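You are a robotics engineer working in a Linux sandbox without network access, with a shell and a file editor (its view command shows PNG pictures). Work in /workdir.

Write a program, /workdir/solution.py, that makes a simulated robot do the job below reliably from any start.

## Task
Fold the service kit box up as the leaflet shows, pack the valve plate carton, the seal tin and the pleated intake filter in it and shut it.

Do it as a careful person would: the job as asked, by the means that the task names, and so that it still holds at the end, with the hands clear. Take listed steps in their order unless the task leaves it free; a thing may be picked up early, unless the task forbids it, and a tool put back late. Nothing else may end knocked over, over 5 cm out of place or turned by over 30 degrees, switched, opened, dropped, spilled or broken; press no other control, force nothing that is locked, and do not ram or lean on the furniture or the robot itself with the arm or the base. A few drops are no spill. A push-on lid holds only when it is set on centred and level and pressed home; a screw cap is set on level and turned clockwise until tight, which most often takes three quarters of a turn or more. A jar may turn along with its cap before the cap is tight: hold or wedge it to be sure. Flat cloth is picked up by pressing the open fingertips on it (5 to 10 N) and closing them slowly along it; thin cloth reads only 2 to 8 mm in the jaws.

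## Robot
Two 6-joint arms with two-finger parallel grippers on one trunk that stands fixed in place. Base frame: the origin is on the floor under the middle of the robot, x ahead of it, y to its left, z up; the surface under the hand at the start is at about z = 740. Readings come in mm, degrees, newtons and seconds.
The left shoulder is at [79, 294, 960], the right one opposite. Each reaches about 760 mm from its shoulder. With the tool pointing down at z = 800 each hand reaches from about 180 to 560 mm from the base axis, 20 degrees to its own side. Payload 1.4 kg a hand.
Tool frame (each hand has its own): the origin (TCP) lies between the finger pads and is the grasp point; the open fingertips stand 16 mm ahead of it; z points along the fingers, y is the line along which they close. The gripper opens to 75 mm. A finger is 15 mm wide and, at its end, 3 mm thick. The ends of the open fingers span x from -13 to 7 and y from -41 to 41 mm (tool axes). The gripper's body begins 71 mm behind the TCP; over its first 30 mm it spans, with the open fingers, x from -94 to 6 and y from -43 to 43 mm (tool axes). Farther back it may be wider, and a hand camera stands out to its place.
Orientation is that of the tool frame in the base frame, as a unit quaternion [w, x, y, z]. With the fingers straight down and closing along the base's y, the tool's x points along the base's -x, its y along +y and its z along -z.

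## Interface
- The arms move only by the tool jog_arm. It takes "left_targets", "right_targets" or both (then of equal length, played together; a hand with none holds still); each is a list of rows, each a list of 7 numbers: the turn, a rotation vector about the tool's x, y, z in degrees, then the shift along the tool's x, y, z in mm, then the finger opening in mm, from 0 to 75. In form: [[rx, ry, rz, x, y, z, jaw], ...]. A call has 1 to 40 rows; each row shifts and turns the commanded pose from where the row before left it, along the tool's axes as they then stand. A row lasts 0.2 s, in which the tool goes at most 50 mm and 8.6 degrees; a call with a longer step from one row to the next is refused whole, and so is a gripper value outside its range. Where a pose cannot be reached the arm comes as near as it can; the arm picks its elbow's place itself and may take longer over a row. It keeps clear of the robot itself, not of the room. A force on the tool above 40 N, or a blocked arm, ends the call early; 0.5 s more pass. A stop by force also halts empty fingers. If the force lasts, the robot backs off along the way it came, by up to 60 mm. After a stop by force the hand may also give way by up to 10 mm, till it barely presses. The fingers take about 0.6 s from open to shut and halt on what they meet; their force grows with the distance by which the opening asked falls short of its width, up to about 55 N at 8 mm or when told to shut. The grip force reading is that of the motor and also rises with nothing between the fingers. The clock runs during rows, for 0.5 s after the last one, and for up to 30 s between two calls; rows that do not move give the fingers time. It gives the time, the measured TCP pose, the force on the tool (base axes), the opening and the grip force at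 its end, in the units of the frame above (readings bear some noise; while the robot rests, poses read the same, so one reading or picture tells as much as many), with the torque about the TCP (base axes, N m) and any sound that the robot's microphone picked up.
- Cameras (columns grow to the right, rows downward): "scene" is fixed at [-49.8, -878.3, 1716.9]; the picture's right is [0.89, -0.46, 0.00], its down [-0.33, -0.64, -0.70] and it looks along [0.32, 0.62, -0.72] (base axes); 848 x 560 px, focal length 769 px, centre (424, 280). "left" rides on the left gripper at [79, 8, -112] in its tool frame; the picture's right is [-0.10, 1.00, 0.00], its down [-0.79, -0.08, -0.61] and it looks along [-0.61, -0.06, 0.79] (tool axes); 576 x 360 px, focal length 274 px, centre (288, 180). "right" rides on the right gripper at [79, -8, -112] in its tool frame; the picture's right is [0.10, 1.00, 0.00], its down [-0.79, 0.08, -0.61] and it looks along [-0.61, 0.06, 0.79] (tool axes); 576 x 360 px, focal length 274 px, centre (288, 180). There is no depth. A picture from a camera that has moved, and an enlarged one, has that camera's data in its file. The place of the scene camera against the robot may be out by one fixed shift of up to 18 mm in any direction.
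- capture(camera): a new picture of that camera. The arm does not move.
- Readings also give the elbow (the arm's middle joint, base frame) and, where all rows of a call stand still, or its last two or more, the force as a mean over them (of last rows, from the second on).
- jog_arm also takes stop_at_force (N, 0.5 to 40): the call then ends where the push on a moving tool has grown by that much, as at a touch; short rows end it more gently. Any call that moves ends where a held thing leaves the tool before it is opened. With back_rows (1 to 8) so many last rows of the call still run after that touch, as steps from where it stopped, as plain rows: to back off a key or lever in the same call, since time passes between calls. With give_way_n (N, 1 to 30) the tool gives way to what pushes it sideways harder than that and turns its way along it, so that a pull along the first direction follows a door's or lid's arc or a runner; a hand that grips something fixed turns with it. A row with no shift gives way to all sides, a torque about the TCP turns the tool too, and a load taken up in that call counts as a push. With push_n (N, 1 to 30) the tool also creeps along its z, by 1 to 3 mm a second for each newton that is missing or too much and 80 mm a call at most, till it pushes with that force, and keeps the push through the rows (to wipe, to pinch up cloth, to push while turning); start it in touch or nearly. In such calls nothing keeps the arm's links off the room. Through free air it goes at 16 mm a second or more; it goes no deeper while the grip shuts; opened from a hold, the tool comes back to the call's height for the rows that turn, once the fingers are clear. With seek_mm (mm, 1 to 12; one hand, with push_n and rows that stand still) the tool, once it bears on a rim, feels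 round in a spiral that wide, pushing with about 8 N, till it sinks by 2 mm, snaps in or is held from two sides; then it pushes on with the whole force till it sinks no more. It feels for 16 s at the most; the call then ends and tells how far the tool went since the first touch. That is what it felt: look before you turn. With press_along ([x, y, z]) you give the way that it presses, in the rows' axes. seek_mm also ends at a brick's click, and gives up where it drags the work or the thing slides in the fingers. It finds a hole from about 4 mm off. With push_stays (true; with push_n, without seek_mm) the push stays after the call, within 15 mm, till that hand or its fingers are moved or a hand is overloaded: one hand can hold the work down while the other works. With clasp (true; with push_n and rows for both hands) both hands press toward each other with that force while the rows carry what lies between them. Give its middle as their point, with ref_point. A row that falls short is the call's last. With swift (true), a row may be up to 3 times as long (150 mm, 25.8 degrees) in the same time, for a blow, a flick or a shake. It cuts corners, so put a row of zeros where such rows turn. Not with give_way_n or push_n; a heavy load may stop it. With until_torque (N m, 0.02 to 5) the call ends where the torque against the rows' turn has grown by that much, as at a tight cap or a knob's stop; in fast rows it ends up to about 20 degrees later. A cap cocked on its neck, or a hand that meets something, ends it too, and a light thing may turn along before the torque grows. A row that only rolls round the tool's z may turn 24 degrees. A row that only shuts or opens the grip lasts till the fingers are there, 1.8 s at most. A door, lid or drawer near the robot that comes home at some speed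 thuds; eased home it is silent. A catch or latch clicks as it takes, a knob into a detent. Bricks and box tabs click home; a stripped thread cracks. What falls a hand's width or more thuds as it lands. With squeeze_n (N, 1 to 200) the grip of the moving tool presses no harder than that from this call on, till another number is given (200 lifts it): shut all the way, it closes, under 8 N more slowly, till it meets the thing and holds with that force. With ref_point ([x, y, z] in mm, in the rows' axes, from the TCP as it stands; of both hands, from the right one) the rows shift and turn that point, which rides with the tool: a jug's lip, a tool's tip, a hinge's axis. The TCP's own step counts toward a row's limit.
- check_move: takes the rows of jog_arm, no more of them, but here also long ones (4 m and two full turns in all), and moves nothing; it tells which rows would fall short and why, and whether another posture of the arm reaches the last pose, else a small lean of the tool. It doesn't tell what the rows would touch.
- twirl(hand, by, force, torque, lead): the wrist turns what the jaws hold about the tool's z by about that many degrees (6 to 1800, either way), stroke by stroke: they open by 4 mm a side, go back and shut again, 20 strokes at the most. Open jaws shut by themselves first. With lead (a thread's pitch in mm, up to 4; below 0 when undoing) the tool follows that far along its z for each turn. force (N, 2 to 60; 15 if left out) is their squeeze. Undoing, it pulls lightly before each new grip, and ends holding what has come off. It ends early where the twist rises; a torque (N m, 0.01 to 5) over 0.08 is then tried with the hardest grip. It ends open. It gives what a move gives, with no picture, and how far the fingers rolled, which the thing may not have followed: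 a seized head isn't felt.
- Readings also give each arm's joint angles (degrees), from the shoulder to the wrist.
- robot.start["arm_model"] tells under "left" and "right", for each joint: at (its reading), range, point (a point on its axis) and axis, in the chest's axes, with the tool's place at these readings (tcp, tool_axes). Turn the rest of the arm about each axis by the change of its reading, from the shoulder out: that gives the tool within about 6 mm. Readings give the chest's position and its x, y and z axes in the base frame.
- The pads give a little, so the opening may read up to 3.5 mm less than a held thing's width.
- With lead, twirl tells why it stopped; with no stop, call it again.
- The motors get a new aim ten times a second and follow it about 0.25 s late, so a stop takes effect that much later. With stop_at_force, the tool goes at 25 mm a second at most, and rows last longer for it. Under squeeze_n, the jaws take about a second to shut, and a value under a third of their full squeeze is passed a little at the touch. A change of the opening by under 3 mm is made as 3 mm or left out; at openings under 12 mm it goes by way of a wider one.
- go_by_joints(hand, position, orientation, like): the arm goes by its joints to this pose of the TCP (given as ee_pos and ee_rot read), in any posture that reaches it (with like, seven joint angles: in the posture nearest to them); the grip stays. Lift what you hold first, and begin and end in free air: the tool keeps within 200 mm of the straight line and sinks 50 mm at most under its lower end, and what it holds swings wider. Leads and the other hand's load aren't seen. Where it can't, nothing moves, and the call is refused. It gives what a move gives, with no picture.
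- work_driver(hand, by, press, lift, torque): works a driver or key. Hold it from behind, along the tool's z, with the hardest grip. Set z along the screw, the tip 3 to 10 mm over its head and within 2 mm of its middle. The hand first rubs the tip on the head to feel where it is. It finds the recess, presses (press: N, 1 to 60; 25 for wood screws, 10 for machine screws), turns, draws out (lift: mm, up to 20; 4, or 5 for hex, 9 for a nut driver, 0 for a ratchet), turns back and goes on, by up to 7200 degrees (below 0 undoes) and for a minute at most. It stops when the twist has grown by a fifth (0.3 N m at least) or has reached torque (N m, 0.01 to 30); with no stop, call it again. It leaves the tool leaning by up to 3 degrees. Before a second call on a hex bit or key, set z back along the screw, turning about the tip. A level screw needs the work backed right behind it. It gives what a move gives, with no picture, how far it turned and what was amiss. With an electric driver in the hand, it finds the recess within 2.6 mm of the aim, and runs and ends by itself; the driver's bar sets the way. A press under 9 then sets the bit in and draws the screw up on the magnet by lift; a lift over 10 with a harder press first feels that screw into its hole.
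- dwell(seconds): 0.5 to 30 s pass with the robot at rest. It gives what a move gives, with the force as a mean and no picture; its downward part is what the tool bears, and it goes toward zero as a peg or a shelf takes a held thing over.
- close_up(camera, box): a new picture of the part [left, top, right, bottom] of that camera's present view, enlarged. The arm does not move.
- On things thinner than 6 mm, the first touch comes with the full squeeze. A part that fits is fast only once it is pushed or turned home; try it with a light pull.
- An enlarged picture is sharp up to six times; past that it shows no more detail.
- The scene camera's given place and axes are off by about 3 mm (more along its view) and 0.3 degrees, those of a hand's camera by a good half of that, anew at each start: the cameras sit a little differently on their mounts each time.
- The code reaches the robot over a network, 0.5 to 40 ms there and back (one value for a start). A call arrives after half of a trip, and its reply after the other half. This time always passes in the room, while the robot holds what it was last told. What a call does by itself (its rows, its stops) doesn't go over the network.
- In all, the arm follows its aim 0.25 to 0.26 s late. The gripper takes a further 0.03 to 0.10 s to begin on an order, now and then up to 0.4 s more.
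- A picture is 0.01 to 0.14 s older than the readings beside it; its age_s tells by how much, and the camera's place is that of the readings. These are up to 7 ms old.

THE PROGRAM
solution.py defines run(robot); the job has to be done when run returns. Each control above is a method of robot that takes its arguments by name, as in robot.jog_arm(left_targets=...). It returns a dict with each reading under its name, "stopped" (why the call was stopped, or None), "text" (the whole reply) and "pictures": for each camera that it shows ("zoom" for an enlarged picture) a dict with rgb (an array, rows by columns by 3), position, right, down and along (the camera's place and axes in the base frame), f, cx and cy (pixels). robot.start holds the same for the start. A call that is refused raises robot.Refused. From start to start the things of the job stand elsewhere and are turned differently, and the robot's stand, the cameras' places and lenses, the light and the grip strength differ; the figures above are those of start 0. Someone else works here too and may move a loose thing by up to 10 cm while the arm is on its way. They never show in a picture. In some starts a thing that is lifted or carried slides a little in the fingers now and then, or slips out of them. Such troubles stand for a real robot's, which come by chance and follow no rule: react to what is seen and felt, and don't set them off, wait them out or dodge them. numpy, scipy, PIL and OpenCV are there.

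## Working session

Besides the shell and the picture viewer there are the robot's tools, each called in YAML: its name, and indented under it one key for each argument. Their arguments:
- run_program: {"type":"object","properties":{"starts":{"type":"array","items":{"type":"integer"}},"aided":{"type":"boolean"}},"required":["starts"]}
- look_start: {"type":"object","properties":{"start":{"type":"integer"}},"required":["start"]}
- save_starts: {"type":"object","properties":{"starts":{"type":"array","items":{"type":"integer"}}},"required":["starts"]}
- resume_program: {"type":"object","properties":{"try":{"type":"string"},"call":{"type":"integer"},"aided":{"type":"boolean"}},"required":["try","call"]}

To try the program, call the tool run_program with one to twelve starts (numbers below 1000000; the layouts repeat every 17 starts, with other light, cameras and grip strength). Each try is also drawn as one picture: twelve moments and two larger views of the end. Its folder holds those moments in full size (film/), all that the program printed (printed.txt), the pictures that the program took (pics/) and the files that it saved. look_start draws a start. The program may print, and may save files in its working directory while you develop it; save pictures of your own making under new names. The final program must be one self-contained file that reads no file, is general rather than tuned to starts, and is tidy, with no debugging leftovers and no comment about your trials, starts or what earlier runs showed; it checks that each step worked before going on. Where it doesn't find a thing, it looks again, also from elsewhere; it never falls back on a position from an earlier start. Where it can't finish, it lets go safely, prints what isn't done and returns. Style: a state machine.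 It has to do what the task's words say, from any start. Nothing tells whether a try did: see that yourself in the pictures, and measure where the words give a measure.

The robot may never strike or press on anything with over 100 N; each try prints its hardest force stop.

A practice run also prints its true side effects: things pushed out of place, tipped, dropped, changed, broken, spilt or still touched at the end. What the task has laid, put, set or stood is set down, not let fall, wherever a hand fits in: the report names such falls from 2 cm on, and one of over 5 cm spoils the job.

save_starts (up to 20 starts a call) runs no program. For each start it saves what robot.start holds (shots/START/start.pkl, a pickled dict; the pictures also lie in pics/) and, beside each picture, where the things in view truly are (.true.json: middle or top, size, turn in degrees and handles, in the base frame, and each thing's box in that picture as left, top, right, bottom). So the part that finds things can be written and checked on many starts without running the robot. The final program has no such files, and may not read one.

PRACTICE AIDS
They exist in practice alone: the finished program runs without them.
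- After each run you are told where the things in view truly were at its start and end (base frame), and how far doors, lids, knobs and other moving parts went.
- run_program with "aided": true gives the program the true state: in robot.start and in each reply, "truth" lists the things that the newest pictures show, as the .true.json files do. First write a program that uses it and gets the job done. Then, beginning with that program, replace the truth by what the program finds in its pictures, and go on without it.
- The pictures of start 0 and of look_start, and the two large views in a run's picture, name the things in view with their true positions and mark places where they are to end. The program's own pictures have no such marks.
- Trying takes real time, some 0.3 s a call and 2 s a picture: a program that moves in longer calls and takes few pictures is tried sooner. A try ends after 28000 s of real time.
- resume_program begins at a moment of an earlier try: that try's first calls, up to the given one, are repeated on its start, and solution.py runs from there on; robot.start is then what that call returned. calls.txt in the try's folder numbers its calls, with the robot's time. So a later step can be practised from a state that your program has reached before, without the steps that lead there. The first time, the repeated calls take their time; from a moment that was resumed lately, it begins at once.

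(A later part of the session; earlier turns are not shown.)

```bash
cd /workdir && wc -l src/*.py && cat src/p5.py
```

```text
  229 src/p1.py
  407 src/p2.py
  285 src/p3.py
  182 src/p4.py
  667 src/p5.py
 1770 total


# ---------------------------------------------------------------- the job

class Job(Bench):
    """The state machine: each state does one step, and the next is chosen by what is then known."""

    # the room that folding takes, in the box's frame
    ROOM = both_halves([(100, -215), (150, -135), (150, 250), (70, 315)])
    SLOTS = {'carton': (33, 2), 'tin': (-36, 30), 'filter': (-36, -28)}  # x toward the robot
    BOX_LEANS = 15, 25  # of a hand that reaches into the box, toward its camera
    FLAT = 8  # a panel under this angle leaves no room for a fingertip
    # kind: where along its crease, the hand's lean, tilt and opening, bend so far, enough at rest
    FOLDS = {'side': (42, 15, 6, 75, 124, 76), 'wing': (212, 24, 6, 36, 165, 92),
             'flap': (0, 0, 18, 36, 90, 45)}
    PRY_AT = {'side': 55, 'wing': 200, 'flap': 0}

    def __init__(self, robot):
        super().__init__(robot)
        self.put_back = None  # sets down what a hand has lifted

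    @property
    def seated(self):
        """Whether both tabs of the double wall have clicked home."""
        return self.rig.clicks >= 2

    def next_state(self):
        """The next step and its arguments, or None when all is done."""
        if not self.surveyed:
            return self.survey,
        angle = self.belief.angles
        locked = angle['front'] > 80 and angle['inner'] > 70
        if locked and self.seated and angle['back'] > 17:
            for name in ITEMS:
                if name in self.items:
                    return self.pack if self.handy(name, self.items[name], 5) else self.move_aside, name
                if name not in self.packed:
                    return self.survey,
            return None if angle['back'] > 82 and angle['lid'] > 84 else (self.shut,)
        for name, place in self.items.items():
            if self.clearance(name, place) < 0:
                return self.move_aside, name
        low = [name for name in ('side+', 'side-') if angle[name] < self.FOLDS['side'][-1]]
        if len(low) < 2 and not self.at_home(bool(low) or locked and self.seated):
            return self.drag, *self.easiest_drag({'side+', 'side-'} - set(low))
        if low:
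            name, hand = self.easiest_side(low)
            return self.pry if angle[name] < self.FLAT else self.fold, name, hand
        for end, enough in (('back', 82), ('front', 70)):
            for sign in (-self.near, self.near):
                if angle[signed(f'{end} ear', sign)] < enough:
                    return self.turn_ear, end, sign
        if not locked:
            if angle['inner'] > 12 or angle['front'] > 30:
                return self.roll,
            return self.hook if angle['top'] > 35 else self.curl if angle['front'] > 10 else self.rock,
        if not self.seated:
            return self.seat,
        names = signed('wing', self.near), signed('wing', -self.near), 'flap'
        for name in names:
            if angle[name] < self.FLAT:
                return self.pry, name, self.rear
        for name in names:
            if angle[name] < self.FOLDS[name[:4]][-1]:
                return self.fold, name, self.rear
        return self.tip,

    def run(self):
        tries = collections.Counter()
        while state := self.next_state():
            step, *arguments = state
            tries[state] += 1
            if tries[state] > 7:
                print('Not done: no success with', step.__name__, *arguments, '-', self.left_to_do())
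                break
            try:
                step(*arguments)
            except Trouble as trouble:
                print(step.__name__, *arguments, 'failed:', trouble)
                self.recover()
        self.withdraw()

    def left_to_do(self):
        loose = [name for name in ITEMS if name not in self.packed]
        return 'the box is not shut' + (f'; not packed: {", ".join(loose)}' if loose else '')

    def withdraw(self):
        """Set down what is held, let go and take the hands away, last one that holds the card down."""
        put_back, self.put_back = self.put_back, None
        with contextlib.suppress(Trouble):
            if put_back:
                put_back()
        for hand in sorted(HANDS, key=lambda hand: self.doing[hand] is not None) * 2:
            with contextlib.suppress(Trouble):
                if self.doing[hand] is None:
                    arm = self.arms[hand]
                    self.go(hand, arm.way(jaw=min(75, arm.gap + 20)), rest=2, squeeze_n=200)
                self.park(hand)

    def recover(self):
        self.withdraw()
        self.belief.disturb(10, 4)
        with contextlib.suppress(Trouble):
            self.survey()

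    # ------------------------------------------------------------ the items

    def clearance(self, name, place):
        """How far an item there is from the room that the box takes, now and on its way home."""
        corners = [apply(on_table(*box), at_height(self.ROOM, 0)) for box in (self.belief.place, self.home)]
        room = cv2.convexHull(np.vstack(corners)[:, :2].astype('f4'))
        outline = apply(on_table(*place), at_height(ITEMS[name][0], 0))
        return -max(cv2.pointPolygonTest(room, (x, y), True) for x, y, _ in outline)

    def item_way(self, frame, lean, z, jaw, push=0, back=0):
        """The hand at an item whose frame has x toward the camera and y between the fingers."""
        return self.way([5 - 0.15 * lean + back, 0, z], (lean, 0), (1, 0), (0, 0, -push), jaw, frame=frame)

    def hand_for(self, name):
        return 'left' if self.items[name][1] > 0 else 'right'

    def easiest_grasp(self, name, place, hand, leans):
        """The ease, frame and lean of the best grasp of an item at that place."""
        others = [other[:2] for key, other in self.items.items() if key != name]
        grasps = []
        for yaw in range(0, 360, 180 if name == 'carton' else 20):
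            frame = on_table(*place[:2], place[2] + yaw)
            fingers = apply(frame, [(-8, 43, 0), (-8, -43, 0)])[:, :2]
            room = min([norm(finger - other) - 35 for finger in fingers for other in others] + [25])
            for lean in leans:
                ways = [self.item_way(frame, lean, z, 75, back=back * sin(lean))
                        for z, back in ((4, 0), (70, 0), (80, 55))]
                grasps.append((min(self.arms[hand].ease(*ways), room), frame, lean))
        return max(grasps, key=lambda grasp: grasp[0] - abs(grasp[2] - 15) / 3)

    def handy(self, name, place, least):
        """Whether an item there can be taken in a grasp that also fits into the box."""
        return self.easiest_grasp(name, place, self.hand_for(name), self.BOX_LEANS)[0] > least

    def pick(self, name, hand, leans):
        """Take an item off the table. Returns the hand's lean."""
        self.park(opposite(hand))
        _, frame, lean = self.easiest_grasp(name, self.items[name], hand, leans)
        for z in (80, 45, 45, 45):
            self.fly(hand, self.item_way(frame, lean, z, 75, back=(z - 25) * sin(lean)))
            picture = self.rig.picture(hand)
            self.belief.update(picture)
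            seen = [place for place, _ in picture.sightings(name) if norm(place[:2] - frame[:2, 3]) < 150]
            require(seen, f'the {name} is not where it was')
            self.items[name], moved = seen[0], norm(seen[0][:2] - frame[:2, 3])
            yaw = place_of(frame)[2]
            turned = wrap(2 * (seen[0][2] - yaw)) / 2 * (name == 'carton')
            frame = on_table(*seen[0][:2], yaw + turned)
            if moved > 25 or abs(turned) > 15:
                _, frame, lean = self.easiest_grasp(name, seen[0], hand, leans)
            elif z < 80 and moved < 10:
                break
        self.go(hand, self.item_way(frame, lean, 32, 75), rest=2)
        self.rig.settle(hand)
        self.go(hand, self.item_way(frame, lean, 4, 75), speed=10, rest=1)
        gap = self.rig.grip(hand, 0, 15)
        require(abs(gap - ITEMS[name][2] + 2) < 6, f'the fingers missed the {name}')
        self.put_back = lambda: self.set_down(name, hand, frame, lean, 0)
        return lean

    def set_down(self, name, hand, frame, lean, floor):
        """Carry the item to its frame, lower it onto the floor there and let go."""
        arm, width = self.arms[hand], ITEMS[name][2]
        require(arm.gap > width - 8, f'the {name} has slipped out')
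        self.fly(hand, self.item_way(frame, lean, 62 if floor else 25, 0), speed=28)
        self.rig.settle(hand)
        self.go(hand, self.item_way(frame, lean, floor + 12, 0), speed=9)
        self.go(hand, self.item_way(frame, lean, floor + 2, 0, 3), speed=4, rest=1)
        require(arm.gap > width - 8, f'the {name} has slipped out')
        require(arm.spot[2] < TABLE + floor + 14, f'the {name} rests on something')
        self.put_back, jaw = None, arm.gap + 11
        self.rig.grip(hand, jaw)
        self.go(hand, self.item_way(frame, lean, 30, jaw), self.item_way(frame, lean, 75, jaw), speed=15)
        self.go(hand, self.item_way(frame, lean, 90, 75), rest=2)

    def free_places(self, name):
        """Places on the bare mat that are clear of the box's room and of the other items."""
        bare = cv2.morphologyEx(self.bare.astype('u1'), cv2.MORPH_CLOSE, np.ones((9, 9)))
        margin = 10 * cv2.distanceTransform(np.pad(bare, 1), cv2.DIST_L2, 3)[1:-1, 1:-1]
        others = [other[:2] for key, other in self.items.items() if key != name]
        for x, y, _ in self.GRID[::2, ::2][margin[::2, ::2] >= 55]:
            place = np.array([x, y, 0])
            if self.clearance(name, place) > 18 and all(norm(other - (x, y)) > 90 for other in others):
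                yield place

    def move_aside(self, name):
        """Move an item to a handy place outside the room that the folding takes."""
        hand = self.hand_for(name)
        lean = self.pick(name, hand, (*self.BOX_LEANS, -25, 38))
        places = sorted(self.free_places(name), key=lambda p: norm(p[:2] - self.items[name][:2]))
        for place in places[:60]:
            ease, frame, _ = self.easiest_grasp(name, place, hand, [lean])
            if ease > 12 and self.handy(name, place_of(frame), 12):
                self.set_down(name, hand, frame, lean, 0)
                self.items[name] = place_of(frame)
                return
        raise Trouble(f'there is no free place for the {name}')

    def pack(self, name):
        hand, (x, y) = self.hand_for(name), self.SLOTS[name]
        slot = pose(turn([0, 0, 90 * self.own_side(hand)]), [self.near * x, y, 0])
        lean = self.pick(name, hand, self.BOX_LEANS)
        self.hover(hand, self.item_way(self.belief.box @ slot, lean, 75, 0))
        self.set_down(name, hand, self.belief.box @ slot, lean, CARD)
        self.packed.add(name)
        del self.items[name]
        self.look(hand)

    # ------------------------------------------------------------ sides, wings and flap

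    def station(self, name, hand, prying=False):
        along, lean = (self.PRY_AT[name[:4]], 0) if prying else self.FOLDS[name[:4]][:2]
        return Station(self, hand, name, along * self.own_side(hand), lean)

    def easiest_hold(self, name, hand):
        """The ease and the way of holding the bottom down clear of a hand that folds a side."""
        station, other = self.station(name, hand), opposite(hand)
        sweep = [station.way(r, z, 6, 1, 75) for r, z in ((45, 10), (20, 38), (-25, 30))]
        ears = [apply(self.belief.box @ panel_frames({name: angle})[name],
                      [(133 * station.out[0], y, 0) for y in range(-127, 128, 10)])
                for angle in range(70, 140, 10)]

        def ease(hold):
            way = self.holding_way(other, hold, 3, 20)
            room = min(*map(way.room_from, sweep), way.room(np.vstack(ears)))
            return min(self.arms[other].ease(way, self.holding_way(other, hold, 75)), room - 12, 7)

        holds = [Hold(x * self.near, y * self.own_side(other), lean, tilt, roll)
                 for roll in (0, 45) for y, lean in ((32, 26), (44, 26), (38, 35), (44, 44))
                 for tilt in (0, 12, -12, 24) for x in (8, 28)]
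        hold = max(holds, key=ease)
        return ease(hold), hold

    def easiest_side(self, names):
        def ease(name, hand):
            flat, leaning = self.station(name, hand, True), self.station(name, hand)
            ways = [flat.way(-20, z, tilt, -1, 75) for z, tilt in ((3, 4), (25, 4), (3, -22))]
            ways += [leaning.way(r, z, 6, 1, 75) for r, z in ((60, 5), (60, 65), (-20, 27))]
            return min(self.arms[hand].ease(*ways), self.easiest_hold(name, hand)[0])

        return max(itertools.product(names, (self.rear, self.front)), key=lambda pair: ease(*pair))

    def pry(self, name, hand):
        """Pinch between a panel's edge and the card behind its crease, and tip the edge up."""
        station, arm = self.station(name, hand, True), self.arms[hand]
        width, r = station.width, station.width + 6 - 75
        self.approach(hand, station.way(r, 25, 4, -1, 75))
        if self.belief.angles[name] >= self.FLAT:
            return
        self.go(hand, station.way(r, 9, 4, -1, 75), rest=2)
        self.rig.settle(hand)
        self.go(hand, *[station.way(r, 3, 4, -1, 75, (0, -f)) for f in (0, 5)], speed=3, rest=1)
        self.go(hand, station.way(r, 3, 4, -1, 75, (0, -12)))
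        self.go(hand, station.way(r, 3, 3.5, -1, 75, (-4, -20)))
        self.belief.doubt({name: (0, 45)})
        self.rig.grip(hand, 0, 11)
        lifted = 0
        for angle in range(0, 36, 5):
            if arm.gap < width - 4:
                break
            out, up = width * cos(angle), width * sin(angle)
            r = min(0, out - math.sqrt(arm.gap ** 2 - up ** 2))
            way = station.way(r, 3, -slope(up - 3, out - r), -1, 0, (-4, -25), arm.gap)
            if arm.solve(way.tool, arm.wanted)[1] > 4:
                break
            self.go(hand, way, squeeze_n=14)
            lifted = angle
        self.rig.wait(1)
        self.belief.expect({name: max(0, 0.6 * (lifted - 12))}, 6)
        self.belief.disturb(1.5, 0.7)
        self.go(hand, station.way(r - 5, 25, -6, -1, 75), squeeze_n=200)

    def fold(self, name, hand):
        """Bend a raised panel over till it stays up."""
        _, lean, tilt, jaw, stop, enough = self.FOLDS[name[:4]]
        station = self.station(name, hand)

        def way(r, z, push=(0, 0)):
            return station.way(r, z, tilt, 1, jaw, push)

        hold = self.easiest_hold(name, hand)[1] if 'side' in name else Hold(0, 152, 34)
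        self.approach(hand, way(station.width + 5, 68), hold)
        for _ in range(2):
            angle = self.belief.angles[name]
            if not self.FLAT <= angle < enough:
                return
            self.stroke(name, hand, way, station.width, 3.5 + lean / 8, 70 if angle < 28 else stop)
            self.look(hand)
< truncated lines 301-387 >
...s it stands

        def way(angle, z=31, jaw=0, wall=88):
            spot = apply(panel_frames({side: wall, name: angle})[name],
                         [sign * (85 + min(z, 45)), toward * (104 if near else 112), CARD / 2])
            camera = toward * panel_frames({side: wall, name: max(angle, first)})[name][:2, 1]
            lean, camera = (-12 * camera, -camera) if near else ((0, 0), camera)
            return self.way([*spot[:2], z], lean, camera, jaw=jaw)

        while first < now + 40 and self.arms[hand].ease(way(now)) < 3:
            first += 5
        self.approach(hand, way(now, 65, 44, self.belief.angles[side]), hold)
        wall, now = min(88, self.belief.angles[side] + 4), self.belief.angles[name]
        self.go(hand, way(now, 31, 44, wall), speed=15, rest=1)
        self.go(hand, way((now + max(now, first)) / 2, 31, 25, wall + 2))
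        self.belief.doubt({name: (0, 100)})
        require(0.5 < self.rig.grip(hand, 0, 25) < 9, 'the fingers missed the ear')
        self.go(hand, *map(way, np.linspace(max(now, first), stop, 9)), swing=8, rest=2)
        self.rig.wait(4)
        require(self.arms[hand].gap > 0.5, 'the ear has slipped out')
        rest = 0.62 * (stop - 10)
        self.belief.expect({name: rest}, 2, sure=True)
        self.go(hand, *map(way, np.linspace(stop, rest + 3, 4)[1:]), *[way(rest + 3, 31, 30, wall)] * 3,
                way(rest + 3, 70, 30, wall), swing=8, speed=20, squeeze_n=200)

    def rock(self):
        """Tip the box up by a front ear, so that the table bends the front wall's crease."""
        hand, sign = self.front, self.near

        def way(seat, tip=0, z=34, jaw=0, push=0):
            """seat presses the side upright and the ear's foot on the bottom."""
            motion = (about([0, -71.6, 0], [tip, 0, 0]) @ about([sign * 86.5, 0, 1.5], [0, -sign * seat, 0])
                      @ about([sign * 88, -68, 0], [0, 0, -0.3 * sign * seat]))
            tool = self.way([sign * 47, -72, z], frame=self.belief.box @ motion).tool
            return Way(tool, push=(0, 0, -push), jaw=jaw)

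        self.approach(hand, way(0, z=74, jaw=40))
        self.go(hand, way(0, jaw=40), speed=15, rest=1)
        require(0.5 < self.rig.grip(hand, 0, 30) < 9, 'the fingers missed the ear')
        self.go(hand, way(14), way(14, push=8), swing=4, rest=1)
        self.belief.doubt({'front': (0, 45)})
        self.belief.disturb(4, 2)
        self.put_back = lambda: self.go(hand, way(14), speed=15, swing=4)
        for tip in (10, 20, 30, 38):
            self.go(hand, way(14, tip, push=8), speed=15, swing=3)
        self.rig.wait(3)
        self.belief.expect({'front': 16}, 6)
        self.go(hand, *[way(14, tip, push=8) for tip in (30, 23, 15, 8, 0)], way(14), way(4),
                speed=20, swing=5, rest=1)
        self.put_back = None
        self.rig.grip(hand, 40)
        self.go(hand, way(4, z=84, jaw=40), rest=2)
        self.look(hand)

    def curl(self):
        """With the front wall held flat, bend the crease at its top."""
        hand = self.front

        def way(y, z, push=(0, 0), lean=34):
            return self.way([-10 * self.near, y, z], (0, -lean), push=(0, *push), jaw=0)

        self.approach(hand, way(-202, 45))
        if self.belief.angles['front'] <= 10:
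            return
        self.go(hand, way(-187, 10), way(-164, 10), speed=12, rest=2)
        self.hold(self.rear, Hold(19 * self.near, -99, 28), 16)
        self.belief.doubt({'front': (0, 30), 'top': (0, 80)})
        self.go(hand, way(-156, 14, (2, 1)), way(-146, 24, (4, 2)), way(-134, 33, (5, 1)), speed=5)
        for y, z in ((-122, 37), (-112, 35), (-106, 32)):
            self.rig.track(hand, way(y, z, lean=38), 9)
        self.rig.wait(3)
        self.belief.expect({'front': 12, 'top': 60, 'inner': 3}, 5)
        self.go(hand, way(-142, 34), way(-167, 25), speed=15)

    def hook(self):
        """Take the inner wall from above and bend it in; a pull keeps the softer crease from giving."""
        hand = self.front

        def way(angle, crease, along=12, jaw=0, pull=0):
            box, crease = self.belief.box, np.array([3 * self.near, *crease])
            tips = crease + along * np.array([0, -cos(angle), sin(angle)])
            tool = self.way(tips, (0, angle - 90)).tool @ about(TIP, [0, -26, 0])
            return Way(tool, apply(inverse(tool) @ box, crease), box[:3, :3] @ [0, -pull, -pull / 8], jaw)

        def resting(along, jaw):
            angle = self.belief.angles
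            crease = apply(panel_frames(angle)['inner'], [0, -126.6, CARD / 2])[1:]
            return way(angle['front'] + angle['top'] + angle['inner'], crease, along, jaw)

        self.approach(hand, resting(75, 44), Hold(0, 150, 15))
        if self.belief.angles['top'] <= 35:
            return
        self.go(hand, resting(12, 44), speed=15, rest=1)
        require(0.5 < self.rig.grip(hand, 0, 30) < 9, 'the fingers missed the inner wall')
        self.rig.grip(hand, 0)
        self.belief.doubt({'front': (0, 30), 'top': (30, 80), 'inner': (0, 60)})
        self.go(hand, way(88, (-120, 10), pull=8), swing=4)
        self.go(self.rear, self.arms[self.rear].way(self.belief.box[:3, :3] @ [0, 7, -23]))
        for angle, pull in ((100, 12), (110, 13), (118, 14.2), (125, 15.8), (131, 17.5), (137, 19.5)):
            self.go(hand, way(angle, (-120, 10), pull=pull), swing=3)
        self.rig.wait(3)
        self.belief.expect({'front': 8, 'top': 56, 'inner': 27}, 5)
        self.go(hand, way(110, (-121, 11), pull=8), resting(12, 0), swing=4, rest=1)
        self.rig.grip(hand, 44)
        self.go(hand, resting(75, 44), rest=2)

    def roll(self):
        """One fingertip raises the front wall, the other turns the inner wall down over the ears."""
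        hand, arm = self.front, self.arms[self.front]

        def lift(front, force=0, out=0):
            wall, normal = np.array([[-cos(front), sin(front)], [-sin(front), -cos(front)]])
            y, z = (-71.6, 1.5) + np.interp(front, [10, 85], [45, 37]) * wall + (4 + out) * normal
            return self.way([8 * self.near, y, max(z, 4)], (0, -36 - front / 12),
                            push=(0, *(-force * normal)), jaw=75, finger=(0, -1))

        def way(tip, other, push=(0, 0)):
            run, rise = np.subtract(tip, other)
            return self.way([8 * self.near, *tip], (0, -slope(rise, run)), push=(0, *push),
                            jaw=math.hypot(run, rise), finger=(0, 1))

        def before(front, y, z=0):
            return lift(front).moved(pose(np.eye(3), self.belief.box[:3, :3] @ [0, -y, z]))

        self.approach(hand, before(10, 55, 66), Hold(25 * self.near, 14, 24))
        first = self.belief.angles['front']
        self.go(hand, before(first, 50, 18), before(first, 22), speed=15, rest=2)
        self.rig.settle(hand)
        self.belief.doubt({'front': (0, 90), 'top': (15, 75), 'inner': (20, 75)})
        self.go(hand, before(first, 6), lift(first + 5, 2), speed=5)
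        self.go(hand, lift(first + 20, 4), speed=5)
        for front in np.arange(first + 35, 78, 15):
            self.rig.track(hand, lift(front), 8)
        self.rig.track(hand, lift(83), 8, tries=3)
        ahead = arm.push @ self.belief.box[:3, 1]
        self.go(hand, way((-38, 72), (-80, 37), (ahead - 1, -1)), speed=5, squeeze_n=9)
        self.go(hand, way((-36, 56), (-79, 34), (ahead - 4, -4)), speed=5)
        for push in range(6, 20, 3):
            self.go(hand, way((-37, 40), (-78, 30), (0, -push)), speed=5, rest=1)
            if arm.spot[2] < TABLE + 42:
                break
        self.go(hand, way((-44, 27), (-77, 24), (0, -8)), speed=5)
        self.go(hand, self.astride(-61, 20, 29, 8), self.astride(-61, 7, 28, 9), speed=4, rest=1)
        require(arm.spot[2] < TABLE + 24, 'the inner wall does not go down')
        self.pinch()

    def astride(self, y, z, jaw, push=0):
        return self.way([8 * self.near, y, z], (0, -3), push=(0, 0, -push), jaw=jaw)

    def pinch(self):
        """Squeeze the double wall shut, then ease off and stroke its tabs down into their slots."""
        hand = self.front
        self.go(hand, self.astride(-63, 9, 27))
        self.rig.clicks = 0
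        self.rig.grip(hand, 0, 30)
        self.rig.grip(hand, 0)
        self.go(hand, self.astride(-69, 8, 0), rest=2)
        require(5 < self.arms[hand].gap < 12, 'the double wall does not shut')
        self.rig.grip(hand, 6)
        self.rig.grip(hand, 9.3)
        self.go(hand, self.astride(-69, 2, 9.3, 12), speed=3, rest=2)
        self.go(hand, self.astride(-69, 8, 9.3))
        self.rig.grip(hand, 36)
        self.go(hand, self.astride(-69, 90, 36))
        walls = 'front', 'top', 'inner', 'side+', 'side-', 'front ear+', 'front ear-'
        self.belief.expect(dict.fromkeys(walls, 90), 2, sure=True)

    def seat(self):
        """Press on the double wall till its tabs click home; if they do not, pinch it again."""
        hand = self.front

        def way(z, push=0):
            return self.way([0, -65.5, z], camera=(0, -1), push=(0, 0, -push), jaw=0)

        self.approach(hand, way(80))
        self.go(hand, way(60), rest=2)
        self.rig.settle(hand)
        self.go(hand, way(52), way(52, 10), way(52, 22), speed=5, rest=3)
        self.go(hand, way(52), way(85))
        if not self.seated:
            self.hover(hand, self.astride(-63, 75, 40))
            self.go(hand, self.astride(-63, 9, 40), speed=12, rest=1)
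            self.pinch()

    # ------------------------------------------------------------ back wall and lid

    def tip(self):
        """Tip the box over backward by its double wall, so that the table bends the back wall up."""
        hand = self.rear

        def way(angle, load=1.0):
            box, down = self.belief.box, load * np.interp(angle, [0, 50], [4, 9])
            tool = self.way([0, -68, 25], frame=box @ about([0, 71.6, 1.5], [-angle, 0, 0])).tool
            return Way(tool, apply(inverse(tool) @ box, [0, 71.6 + 200 / down, 0]),
                       box[:3, :3] @ [0, 0.3 * down, -down])

        self.approach(hand, self.way([0, -68, 75], jaw=50))
        self.go(hand, self.way([0, -68, 25], jaw=50), speed=15, rest=1)
        require(6 < self.rig.grip(hand, 0, 30) < 13, 'the fingers missed the double wall')
        self.rig.grip(hand, 0)
        self.belief.doubt({'back': (0, 50)})
        self.belief.disturb(4, 2)
        self.put_back = lambda: self.go(hand, self.way([0, -68, 25]), speed=15, swing=4)
        for angle in (10, 25, 40, 55, 72):
            self.go(hand, way(angle), speed=15, swing=5)
        self.rig.wait(4)
        self.belief.expect({'back': 28, 'lid': 1}, 4)
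        self.go(hand, *[way(angle, 0.4) for angle in (58, 43, 29, 14, 0)], speed=18, rest=1)
        self.go(hand, self.way([0, -68, 25]))
        self.put_back = None
        self.rig.grip(hand, 50)
        self.go(hand, self.way([0, -68, 90], jaw=50), rest=2)
        self.look(hand)

    def behind(self, y, z, lean, push):
        """The open rear hand, its lower fingertip behind the back wall and its upper over the lid."""
        return self.way([0, y, z], (0, lean), push=(0, *push), jaw=58, finger=(0, 1))

    def shut(self):
        self.raise_back()
        self.tuck()
        self.park(self.rear)
        self.rig.wait(3)
        self.belief.expect({'back': 88, 'lid': 91, 'flap': 88, 'wing+': 92, 'wing-': 92}, 3)
        self.belief.disturb(8, 2)
        self.go(self.front, self.upright(300, 130 * self.near, 200), rest=2)
        self.look(self.front)

    def raise_back(self):
        """One hand pins the double wall; the other raises the back wall and leans the lid in."""
        def pin(y, z, push=(0, 0)):
            return self.way([0, y, z], (0, -42), push=(0, *push), jaw=0)

        self.approach(self.front, pin(-87, 85))
        self.go(self.front, pin(-66, 66), speed=20, rest=2)
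        self.rig.settle(self.front)
        self.go(self.front, pin(-66, 53), pin(-66, 53, (0, -6)), speed=4, rest=1)
        self.go(self.front, pin(-66, 53, (3, -18)))
        require(self.arms[self.front].spot[2] > TABLE + 45, 'the finger slid off the double wall')
        self.hover(self.rear, self.behind(290, 110, 56, (0, 0)))
        self.go(self.rear, self.behind(290, 20, 56, (0, 0)), speed=30, rest=1)
        self.belief.doubt({'back': (20, 92), 'lid': (0, 96)})
        path = (233, 20, 0), (193, 57, -1), (148, 46, -1), (108, 40, -3), (70, 38, -6)
        self.go(self.rear, *[self.behind(y, z, 56, (push, -1)) for y, z, push in path], speed=10)
        self.go(self.rear, self.behind(70, 37, 50, (-6, -3)), self.behind(71, 37, 46, (-3, -4)),
                speed=10, swing=3)
        self.go(self.front, pin(-66, 53), pin(-86, 68), pin(-126, 103), speed=15)

    def tuck(self):
        """One finger leads the lid down while the other turns the flap in behind the double wall."""
        front, rear = self.front, self.rear

        def way(y, z, lean, push=(0, 0)):
            return self.way([8 * self.near, y, z], (0, -lean), push=(0, *push), jaw=45, finger=(0, -1))

        def back(lean, push):
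            return self.behind(71, 37, lean, (-push, -4))

        flap = panel_frames({'back': 90, 'lid': 63, 'flap': self.belief.angles['flap']})['flap']
        y, z = apply(flap, [0, 280, 0])[1:] + [-8, 1]
        lean = math.degrees(math.asin(np.clip((65.5 - 0.51 * y - z) / 45, -0.5, 0.7)))
        self.go(front, way(-150, 165, 20), way(y, 165, lean), way(y, 135, lean))
        self.go(front, way(y, z, lean), speed=12, rest=2)
        self.rig.settle(front)
        self.belief.doubt({'flap': (10, 100)})
        self.rig.move({front: [way(y + 8, z - 1, lean, (1, 0)), way(-60, z - 4, 14, (2.5, 0)),
                               way(-53, 91, 15, (3.3, 0))],
                       rear: [back(46, 3), back(46, 5)]}, speed=5, rest=1)
        self.rig.track(front, way(-53, 91, 15), 4.5, tries=2, tolerance=3)
        push = self.arms[front].push @ self.belief.box[:3, 1]
        self.rig.move({front: [way(-54, 73, 14, (push, -1)), way(-55, 60, 10, (push, -2))],
                       rear: [back(42, 5), back(37, 5)]}, speed=6, rest=1)
        tucked = self.arms[front].spot[2] < TABLE + 72
        if tucked:
            self.rig.move({front: [way(-65, 61, 10, (1, -2)), way(-79, 62, 10, (0, -2))],
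                           rear: [back(37, 3), back(37, 2)]}, speed=5)
            self.go(front, way(-77, 57, 3, (0, -4)), way(-75, 51, 1, (0, -8)), speed=5, rest=2)
            self.go(rear, self.behind(71, 37, 37, (0, 0)), self.behind(131, 67, 37, (0, 0)))
            self.go(front, way(-75, 51, 1), way(-90, 140, 1))
        else:
            self.go(front, way(-70, 90, 15), way(-150, 165, 20), speed=12)
            self.go(rear, self.behind(71, 37, 46, (0, 0)), self.behind(200, 60, 56, (0, 0)), speed=12)
        self.belief.expect({'back': 75, 'lid': 65}, 10)
        require(tucked, 'the flap has caught on the double wall')


def run(robot):
    Job(robot).run()
```

```bash
cd /workdir && cat src/p4.py
```

```text
# ---------------------------------------------------------------- basic moves at the bench

# Where shut fingers hold the card down. The hand leans to its own side and tilts toward the robot,
# and its camera rolls from the robot's side toward its own.
Hold = collections.namedtuple('Hold', 'x y lean tilt roll', defaults=(0, 0))


class Bench:
    """What is known of the things on the table, and the basic moves among them."""

    # where a hand surveys from: x, y to its own side, lean, how far it looks to its own side
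    OUTLOOKS = [(255, 230, 4, 0), (360, 230, 12, 0), (300, 160, 6, 50), (330, 330, 14, 0),
                (400, 410, 12, 50), (400, 410, 12, -70)]
    GRID = np.dstack([*np.meshgrid(np.arange(150, 700, 10), np.arange(-700, 701, 10)),
                      np.full((141, 55), TABLE)])

    def __init__(self, robot):
        self.rig = Rig(robot)
        self.arms = self.rig.arms
        self.belief = Belief(self.arms)
        self.items, self.packed, self.surveyed = {}, set(), False
        self.bare = np.zeros(self.GRID.shape[:2], bool)  # where the mat has been seen
        self.doing = dict.fromkeys(HANDS)  # 'parked', or how that hand holds the card down
        self.near = 1  # the sign of the box's x that faces the robot
        self.front, self.rear = HANDS  # the hands on the side of the front wall and of the lid

    def own_side(self, hand):
        return 1 if hand == self.rear else -1

    def way(self, spot, lean=(0, 0), camera=None, push=(0, 0, 0), jaw=None, finger=None, gap=None,
            frame=None):
        """A way point in the box's frame, or in another.

        The hand's top leans toward +x and +y by lean, and its camera stands toward camera, else
        toward the robot. At spot is the fingertip on the side of finger, else the middle of both.
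        """
        frame = self.belief.box if frame is None else frame
        z = -unit([*np.tan(np.radians(lean)), 1])
        y = unit(np.cross(z, [*((self.near, 0) if camera is None else camera), 0]))
        axes, point = np.column_stack([np.cross(y, z), y, z]), TIP
        if finger is not None:
            point = TIP + [0, np.sign(y[:2] @ finger) * (jaw if gap is None else gap) / 2, 0]
        return Way(frame @ pose(axes, spot - axes @ point), point, frame[:3, :3] @ push, jaw)

    def upright(self, x, y, z, lean=0, yaw=0):
        return self.way([x, y, z], (-lean, 0), (-cos(yaw), -sin(yaw)), jaw=75, frame=on_table(0, 0, 0))

    def go(self, hand, *ways, **options):
        self.doing[hand] = None
        self.rig.move({hand: ways}, **options)

    def card_points(self):
        frames = panel_frames(self.belief.angles)
        return np.vstack([apply(self.belief.box @ frames[name], EDGES[name][0]) for name in PANELS])

    def cleared(self, arm, joints, card, jaw=None):
        """The way point at these joints, raised clear of the box, the items and the stand."""
        tool = arm.tool(joints)
        tips = apply(tool, [TIP + [0, 37, 0], TIP - [0, 37, 0]])
        away = np.linalg.norm(card[:, :2] - tips.mean(0)[:2], axis=1)
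        height = max(TABLE + np.interp(tool[0, 3], [260, 300], [75, 45]),
                     (card[:, 2] + 22 - np.maximum(away - 80, 0)).max())
        tool[2, 3] += max(0, height - tips[:, 2].min())
        return Way(arm.tool(arm.solve(tool, joints)[0]), jaw=jaw)

    def fly(self, hand, way, rest=2, speed=40):
        """Up, across by the joints and down to a way point."""
        arm, card = self.arms[hand], self.card_points()
        first, last = arm.wanted, arm.reach(way.tool)
        between = np.linspace(first, last, 2 + int(abs(last - first).max() / 9))[1:]
        path = [self.cleared(arm, joints, card, way.jaw) for joints in between]
        unload = [arm.way()] if arm.push.any() else []
        self.go(hand, *unload, self.cleared(arm, first, card), *path, way, speed=speed, swing=8.4,
                rest=rest)
        self.rig.anchor(hand)

    def park(self, hand):
        if self.doing[hand] != 'parked':
            self.fly(hand, self.upright(290, 380 if hand == 'left' else -380, 170), rest=0)
            self.doing[hand] = 'parked'

    def look(self, hand):
        """Bring the belief up to date; if the box is not recognised, look from higher up."""
        if not self.belief.update(self.rig.picture(hand)):
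            way = self.arms[hand].way()
            self.go(hand, way.raised(90), rest=2)
            require(self.belief.update(self.rig.picture(hand)), 'the box is not to be seen')

    def hover(self, hand, way):
        """Fly to a way point by the box and look, till the hand is there by what it sees."""
        for _ in range(3):
            box = self.belief.box
            self.fly(hand, way)
            self.look(hand)
            way = way.moved(self.belief.box @ inverse(box))
            require(norm((self.belief.box - box)[:3, 3]) < 35, 'the box has moved')
            if norm(way.spot - self.arms[hand].spot) < 12:
                return
        raise Trouble(f'the {hand} hand does not get to the box')

    def holding_way(self, hand, hold, z, force=0):
        side = self.own_side(hand)
        lean = np.array([self.near * hold.tilt, side * hold.lean])
        return self.way([hold.x, hold.y, z], lean, (self.near * cos(hold.roll), side * sin(hold.roll)),
                        -force * np.r_[lean / 140, 1], 0)

    def hold(self, hand, hold, force=20):
        """Hold the card down with shut fingers."""
        if self.doing[hand] != hold:
            self.hover(hand, self.holding_way(hand, hold, 75))
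            self.go(hand, self.holding_way(hand, hold, 24), speed=20, rest=2)
            self.rig.settle(hand)
            self.go(hand, *[self.holding_way(hand, hold, 3, f) for f in (0, 6)], speed=4, rest=1)
            self.go(hand, self.holding_way(hand, hold, 3, force))
            self.doing[hand] = hold

    def approach(self, hand, way, hold=None):
        """Bring a hand to a way point, with the other holding the card down, or else parked."""
        other = opposite(hand)
        if hold is None or self.doing[other] != hold:
            self.park(other)
            if hold:
                self.fly(hand, way, rest=0)
                self.hold(other, hold)
        self.hover(hand, way)

    def survey(self):
        """Look over the table with both hands till the box and all loose items are found."""
        first = not self.belief.found
        pictures = [Picture(hand, self.rig.robot.start['pictures'][hand]) for hand in HANDS * first]
        for hand in HANDS * (not first):
            self.park(hand)
        self.items, seen, looked = {}, set(), []
        for i, (x, y, lean, yaw) in enumerate(self.OUTLOOKS):
            self.doing = dict.fromkeys(HANDS)
            with contextlib.suppress(Trouble):
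                self.rig.move({'left': [self.upright(x, y, 250, lean, yaw)],
                               'right': [self.upright(x, -y, 250, lean, -yaw)]}, 45, 8, rest=2)
            pictures += [self.rig.picture(hand) for hand in HANDS]
            if i == 0:
                continue
            for arm in self.arms.values() if first and i == 1 else ():
                arm.lens = true_mount(arm.mount, [p for p in pictures if p.hand == arm.hand])
            seen |= {picture.hand for picture in pictures if self.belief.update(picture, not first)}
            looked, pictures = looked + pictures, []
            if len(seen) == 2 and self.find_items(looked):
                break
        require(len(seen) == 2, 'the box is not to be seen')
        if not self.surveyed and cos(self.belief.place[2]) > 0:
            self.near, self.front, self.rear = -1, 'right', 'left'
        self.surveyed = True

    def find_items(self, pictures):
        """Note where the mat is bare and where the loose items lie. Returns whether all were seen."""
        sightings = {name: [] for name in ITEMS if name not in self.packed}
        for picture in pictures:
            picture.camera = self.belief.camera(picture, self.belief.state)
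            self.bare |= picture.from_above(picture.mat, self.GRID) > 0.5
            for name, seen in sightings.items():
                seen += picture.sightings(name)
        self.items = {name: max(seen, key=lambda sighting: sighting[1])[0]
                      for name, seen in sightings.items() if seen}
        return len(self.items) == len(sightings)


class Station:
    """Way points across the crease of a side, a wing or the flap: r outward from it, z upward."""

    def __init__(self, bench, hand, name, along, lean=0):
        _, point, axis, outline = PANELS[name]
        self.bench, self.out = bench, np.array([-axis[1], axis[0]])
        self.origin = point * abs(self.out) + along * np.abs(axis)
        self.width = ((outline - self.origin) @ self.out).max()
        self.camera = np.array([bench.near, 0] if name == 'flap' else [0, bench.own_side(hand)])
        self.lean = lean * self.camera

    def way(self, r, z, tilt, finger, jaw, push=(0, 0), gap=None):
        """The hand's top tilts outward; finger is 1 for the outer tip, -1 the inner, 0 between."""
        return self.bench.way([*(self.origin + r * self.out), z], self.lean + tilt * self.out,
                              self.camera, [*(push[0] * self.out), push[1]], jaw, finger * self.out, gap)
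```

```bash
cd /workdir && sed -n 296,392p src/p5.py
```

```text
        """Lead a panel along its arc with one pad, never far ahead of where the pad has got to."""
        arm, first = self.arms[hand], min(self.belief.angles[name], 80)
        low = max(low, width * (sin(first) - 0.3))
        top = low + width * (1 - sin(first)) - 1.5

        def arc(angle, gain=1.0, reached=180):
            facing = min(angle, reached + 8)
            wound = np.interp(angle, [first, first / 0.65 + 5], [0.1, 1])
            moment = gain * wound * np.interp(angle, [90, 140], [190, 125])
            across = moment / np.interp(angle, [70, 92], [width, top])
            inward = np.interp(facing, [20, 45, 65, 85, 110, 130], [5, 3.5, 2, 0, 0, 1.5])
            inward *= 1 if first < 28 else wound
            push = turn([0, 0, facing])[:2, :2] @ [-inward, across]
            if angle < 90:
                return way(width * cos(angle), low + width * (sin(angle) - sin(first)), push)
            return way(top * cos(angle) + 1.5, top * sin(angle) + 1.5 + max(0, angle - 140) / 8, push)

        edge = width * cos(first)
        self.go(hand, way(edge + 12, 62), way(edge + 12, low + 16), way(edge + 8, low), rest=2)
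        self.rig.settle(hand)
        self.belief.doubt({name: (0, 120)})
        self.go(hand, way(edge, low), arc(first), speed=4)
        angles = np.arange(first, 182, 3)
        path, reached, gain = np.array([arc(angle).spot for angle in angles]), first, 1
        for _ in range(14):
            self.go(hand, *[arc(min(reached + ahead, stop + 10, 180), gain, reached)
                            for ahead in (10, 20)], speed=6)
            was, reached = reached, angles[np.linalg.norm(path - arm.spot, axis=1).argmin()]
            gain = min(1.8, gain + 0.2) if reached < was + 8 else max(1, gain - 0.2)
            if reached >= stop or reached > stop - 16 and gain > 1.3:
                break
        rest = max(first, 0.65 * reached - 8 * (reached < 100))
        if 'side' in name and reached > 100:  # the longer a crease is held, the less it springs back
            self.go(hand, arc(136, 2), speed=6)
            self.rig.wait(12)
            rest = 81
        self.rig.wait(3 if reached > 100 else 1)
        self.belief.expect({name: rest}, 8)
        out = width * cos(rest) + 12
        self.go(hand, arm.way().raised(4), way(out, top + 3), way(out, 70), speed=15, rest=2)

    # ------------------------------------------------------------ moving the box

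    @property
    def home(self):
        """The place where the hands best reach what is still to be folded."""
        far_side = self.belief.angles[signed('side', -self.near)]
        return np.array([366 if far_side < 45 else 386, -25 * self.near, 90 + 90 * self.near])

    def at_home(self, exactly):
        x, y, yaw = self.belief.place - self.home
        return abs(x) < (12 if exactly else 40) and abs(y) < (25 if exactly else 35) and abs(wrap(yaw)) < 8

    def wall_way(self, name, hand, z, jaw):
        return Station(self, hand, name, 35 * self.own_side(hand), 15).way(4, z, 5, 0, jaw)

    def easiest_drag(self, names):
        def ease(name, hand):
            way = self.wall_way(name, hand, 27, 50)
            there = way.moved(on_table(*self.home) @ inverse(self.belief.box))
            return self.arms[hand].ease(way, way.raised(50), there)

        return max(itertools.product(sorted(names), HANDS), key=lambda pair: ease(*pair))

    def drag(self, name, hand):
        """Take the box by a standing side and slide it home."""
        self.approach(hand, self.wall_way(name, hand, 75, 50))
        self.go(hand, self.wall_way(name, hand, 27, 50), rest=1)
        require(0.5 < self.rig.grip(hand, 0, 30) < 8, 'the fingers missed the side')
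        self.belief.disturb(6, 3, self.home)
        self.go(hand, self.arms[hand].way().raised(4), self.wall_way(name, hand, 31, 0),
                self.wall_way(name, hand, 27, 0), speed=15, swing=4, rest=2)
        self.rig.grip(hand, 50)
        self.go(hand, self.wall_way(name, hand, 80, 50), rest=2)
        self.look(hand)

    # ------------------------------------------------------------ ears and front wall

    def turn_ear(self, end, sign):
        """Take a standing ear from above and turn it in about its crease."""
        name, side = signed(f'{end} ear', sign), signed('side', sign)
        hand, hold, stop, toward = ((self.rear, Hold(24 * self.near, -30, 33), 155, 1) if end == 'back'
                                    else (self.front, Hold(0, 150, 15), 138, -1))
        near, now = sign == self.near, self.belief.angles[name]
        first = now  # the wrist may not reach round to the ear as it stands

        def way(angle, z=31, jaw=0, wall=88):
            spot = apply(panel_frames({side: wall, name: angle})[name],
                         [sign * (85 + min(z, 45)), toward * (104 if near else 112), CARD / 2])
            camera = toward * panel_frames({side: wall, name: max(angle, first)})[name][:2, 1]
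            lean, camera = (-12 * camera, -camera) if near else ((0, 0), camera)
            return self.way([*spot[:2], z], lean, camera, jaw=jaw)

        while first < now + 40 and self.arms[hand].ease(way(now)) < 3:
            first += 5
        self.approach(hand, way(now, 65, 44, self.belief.angles[side]), hold)
        wall, now = min(88, self.belief.angles[side] + 4), self.belief.angles[name]
```

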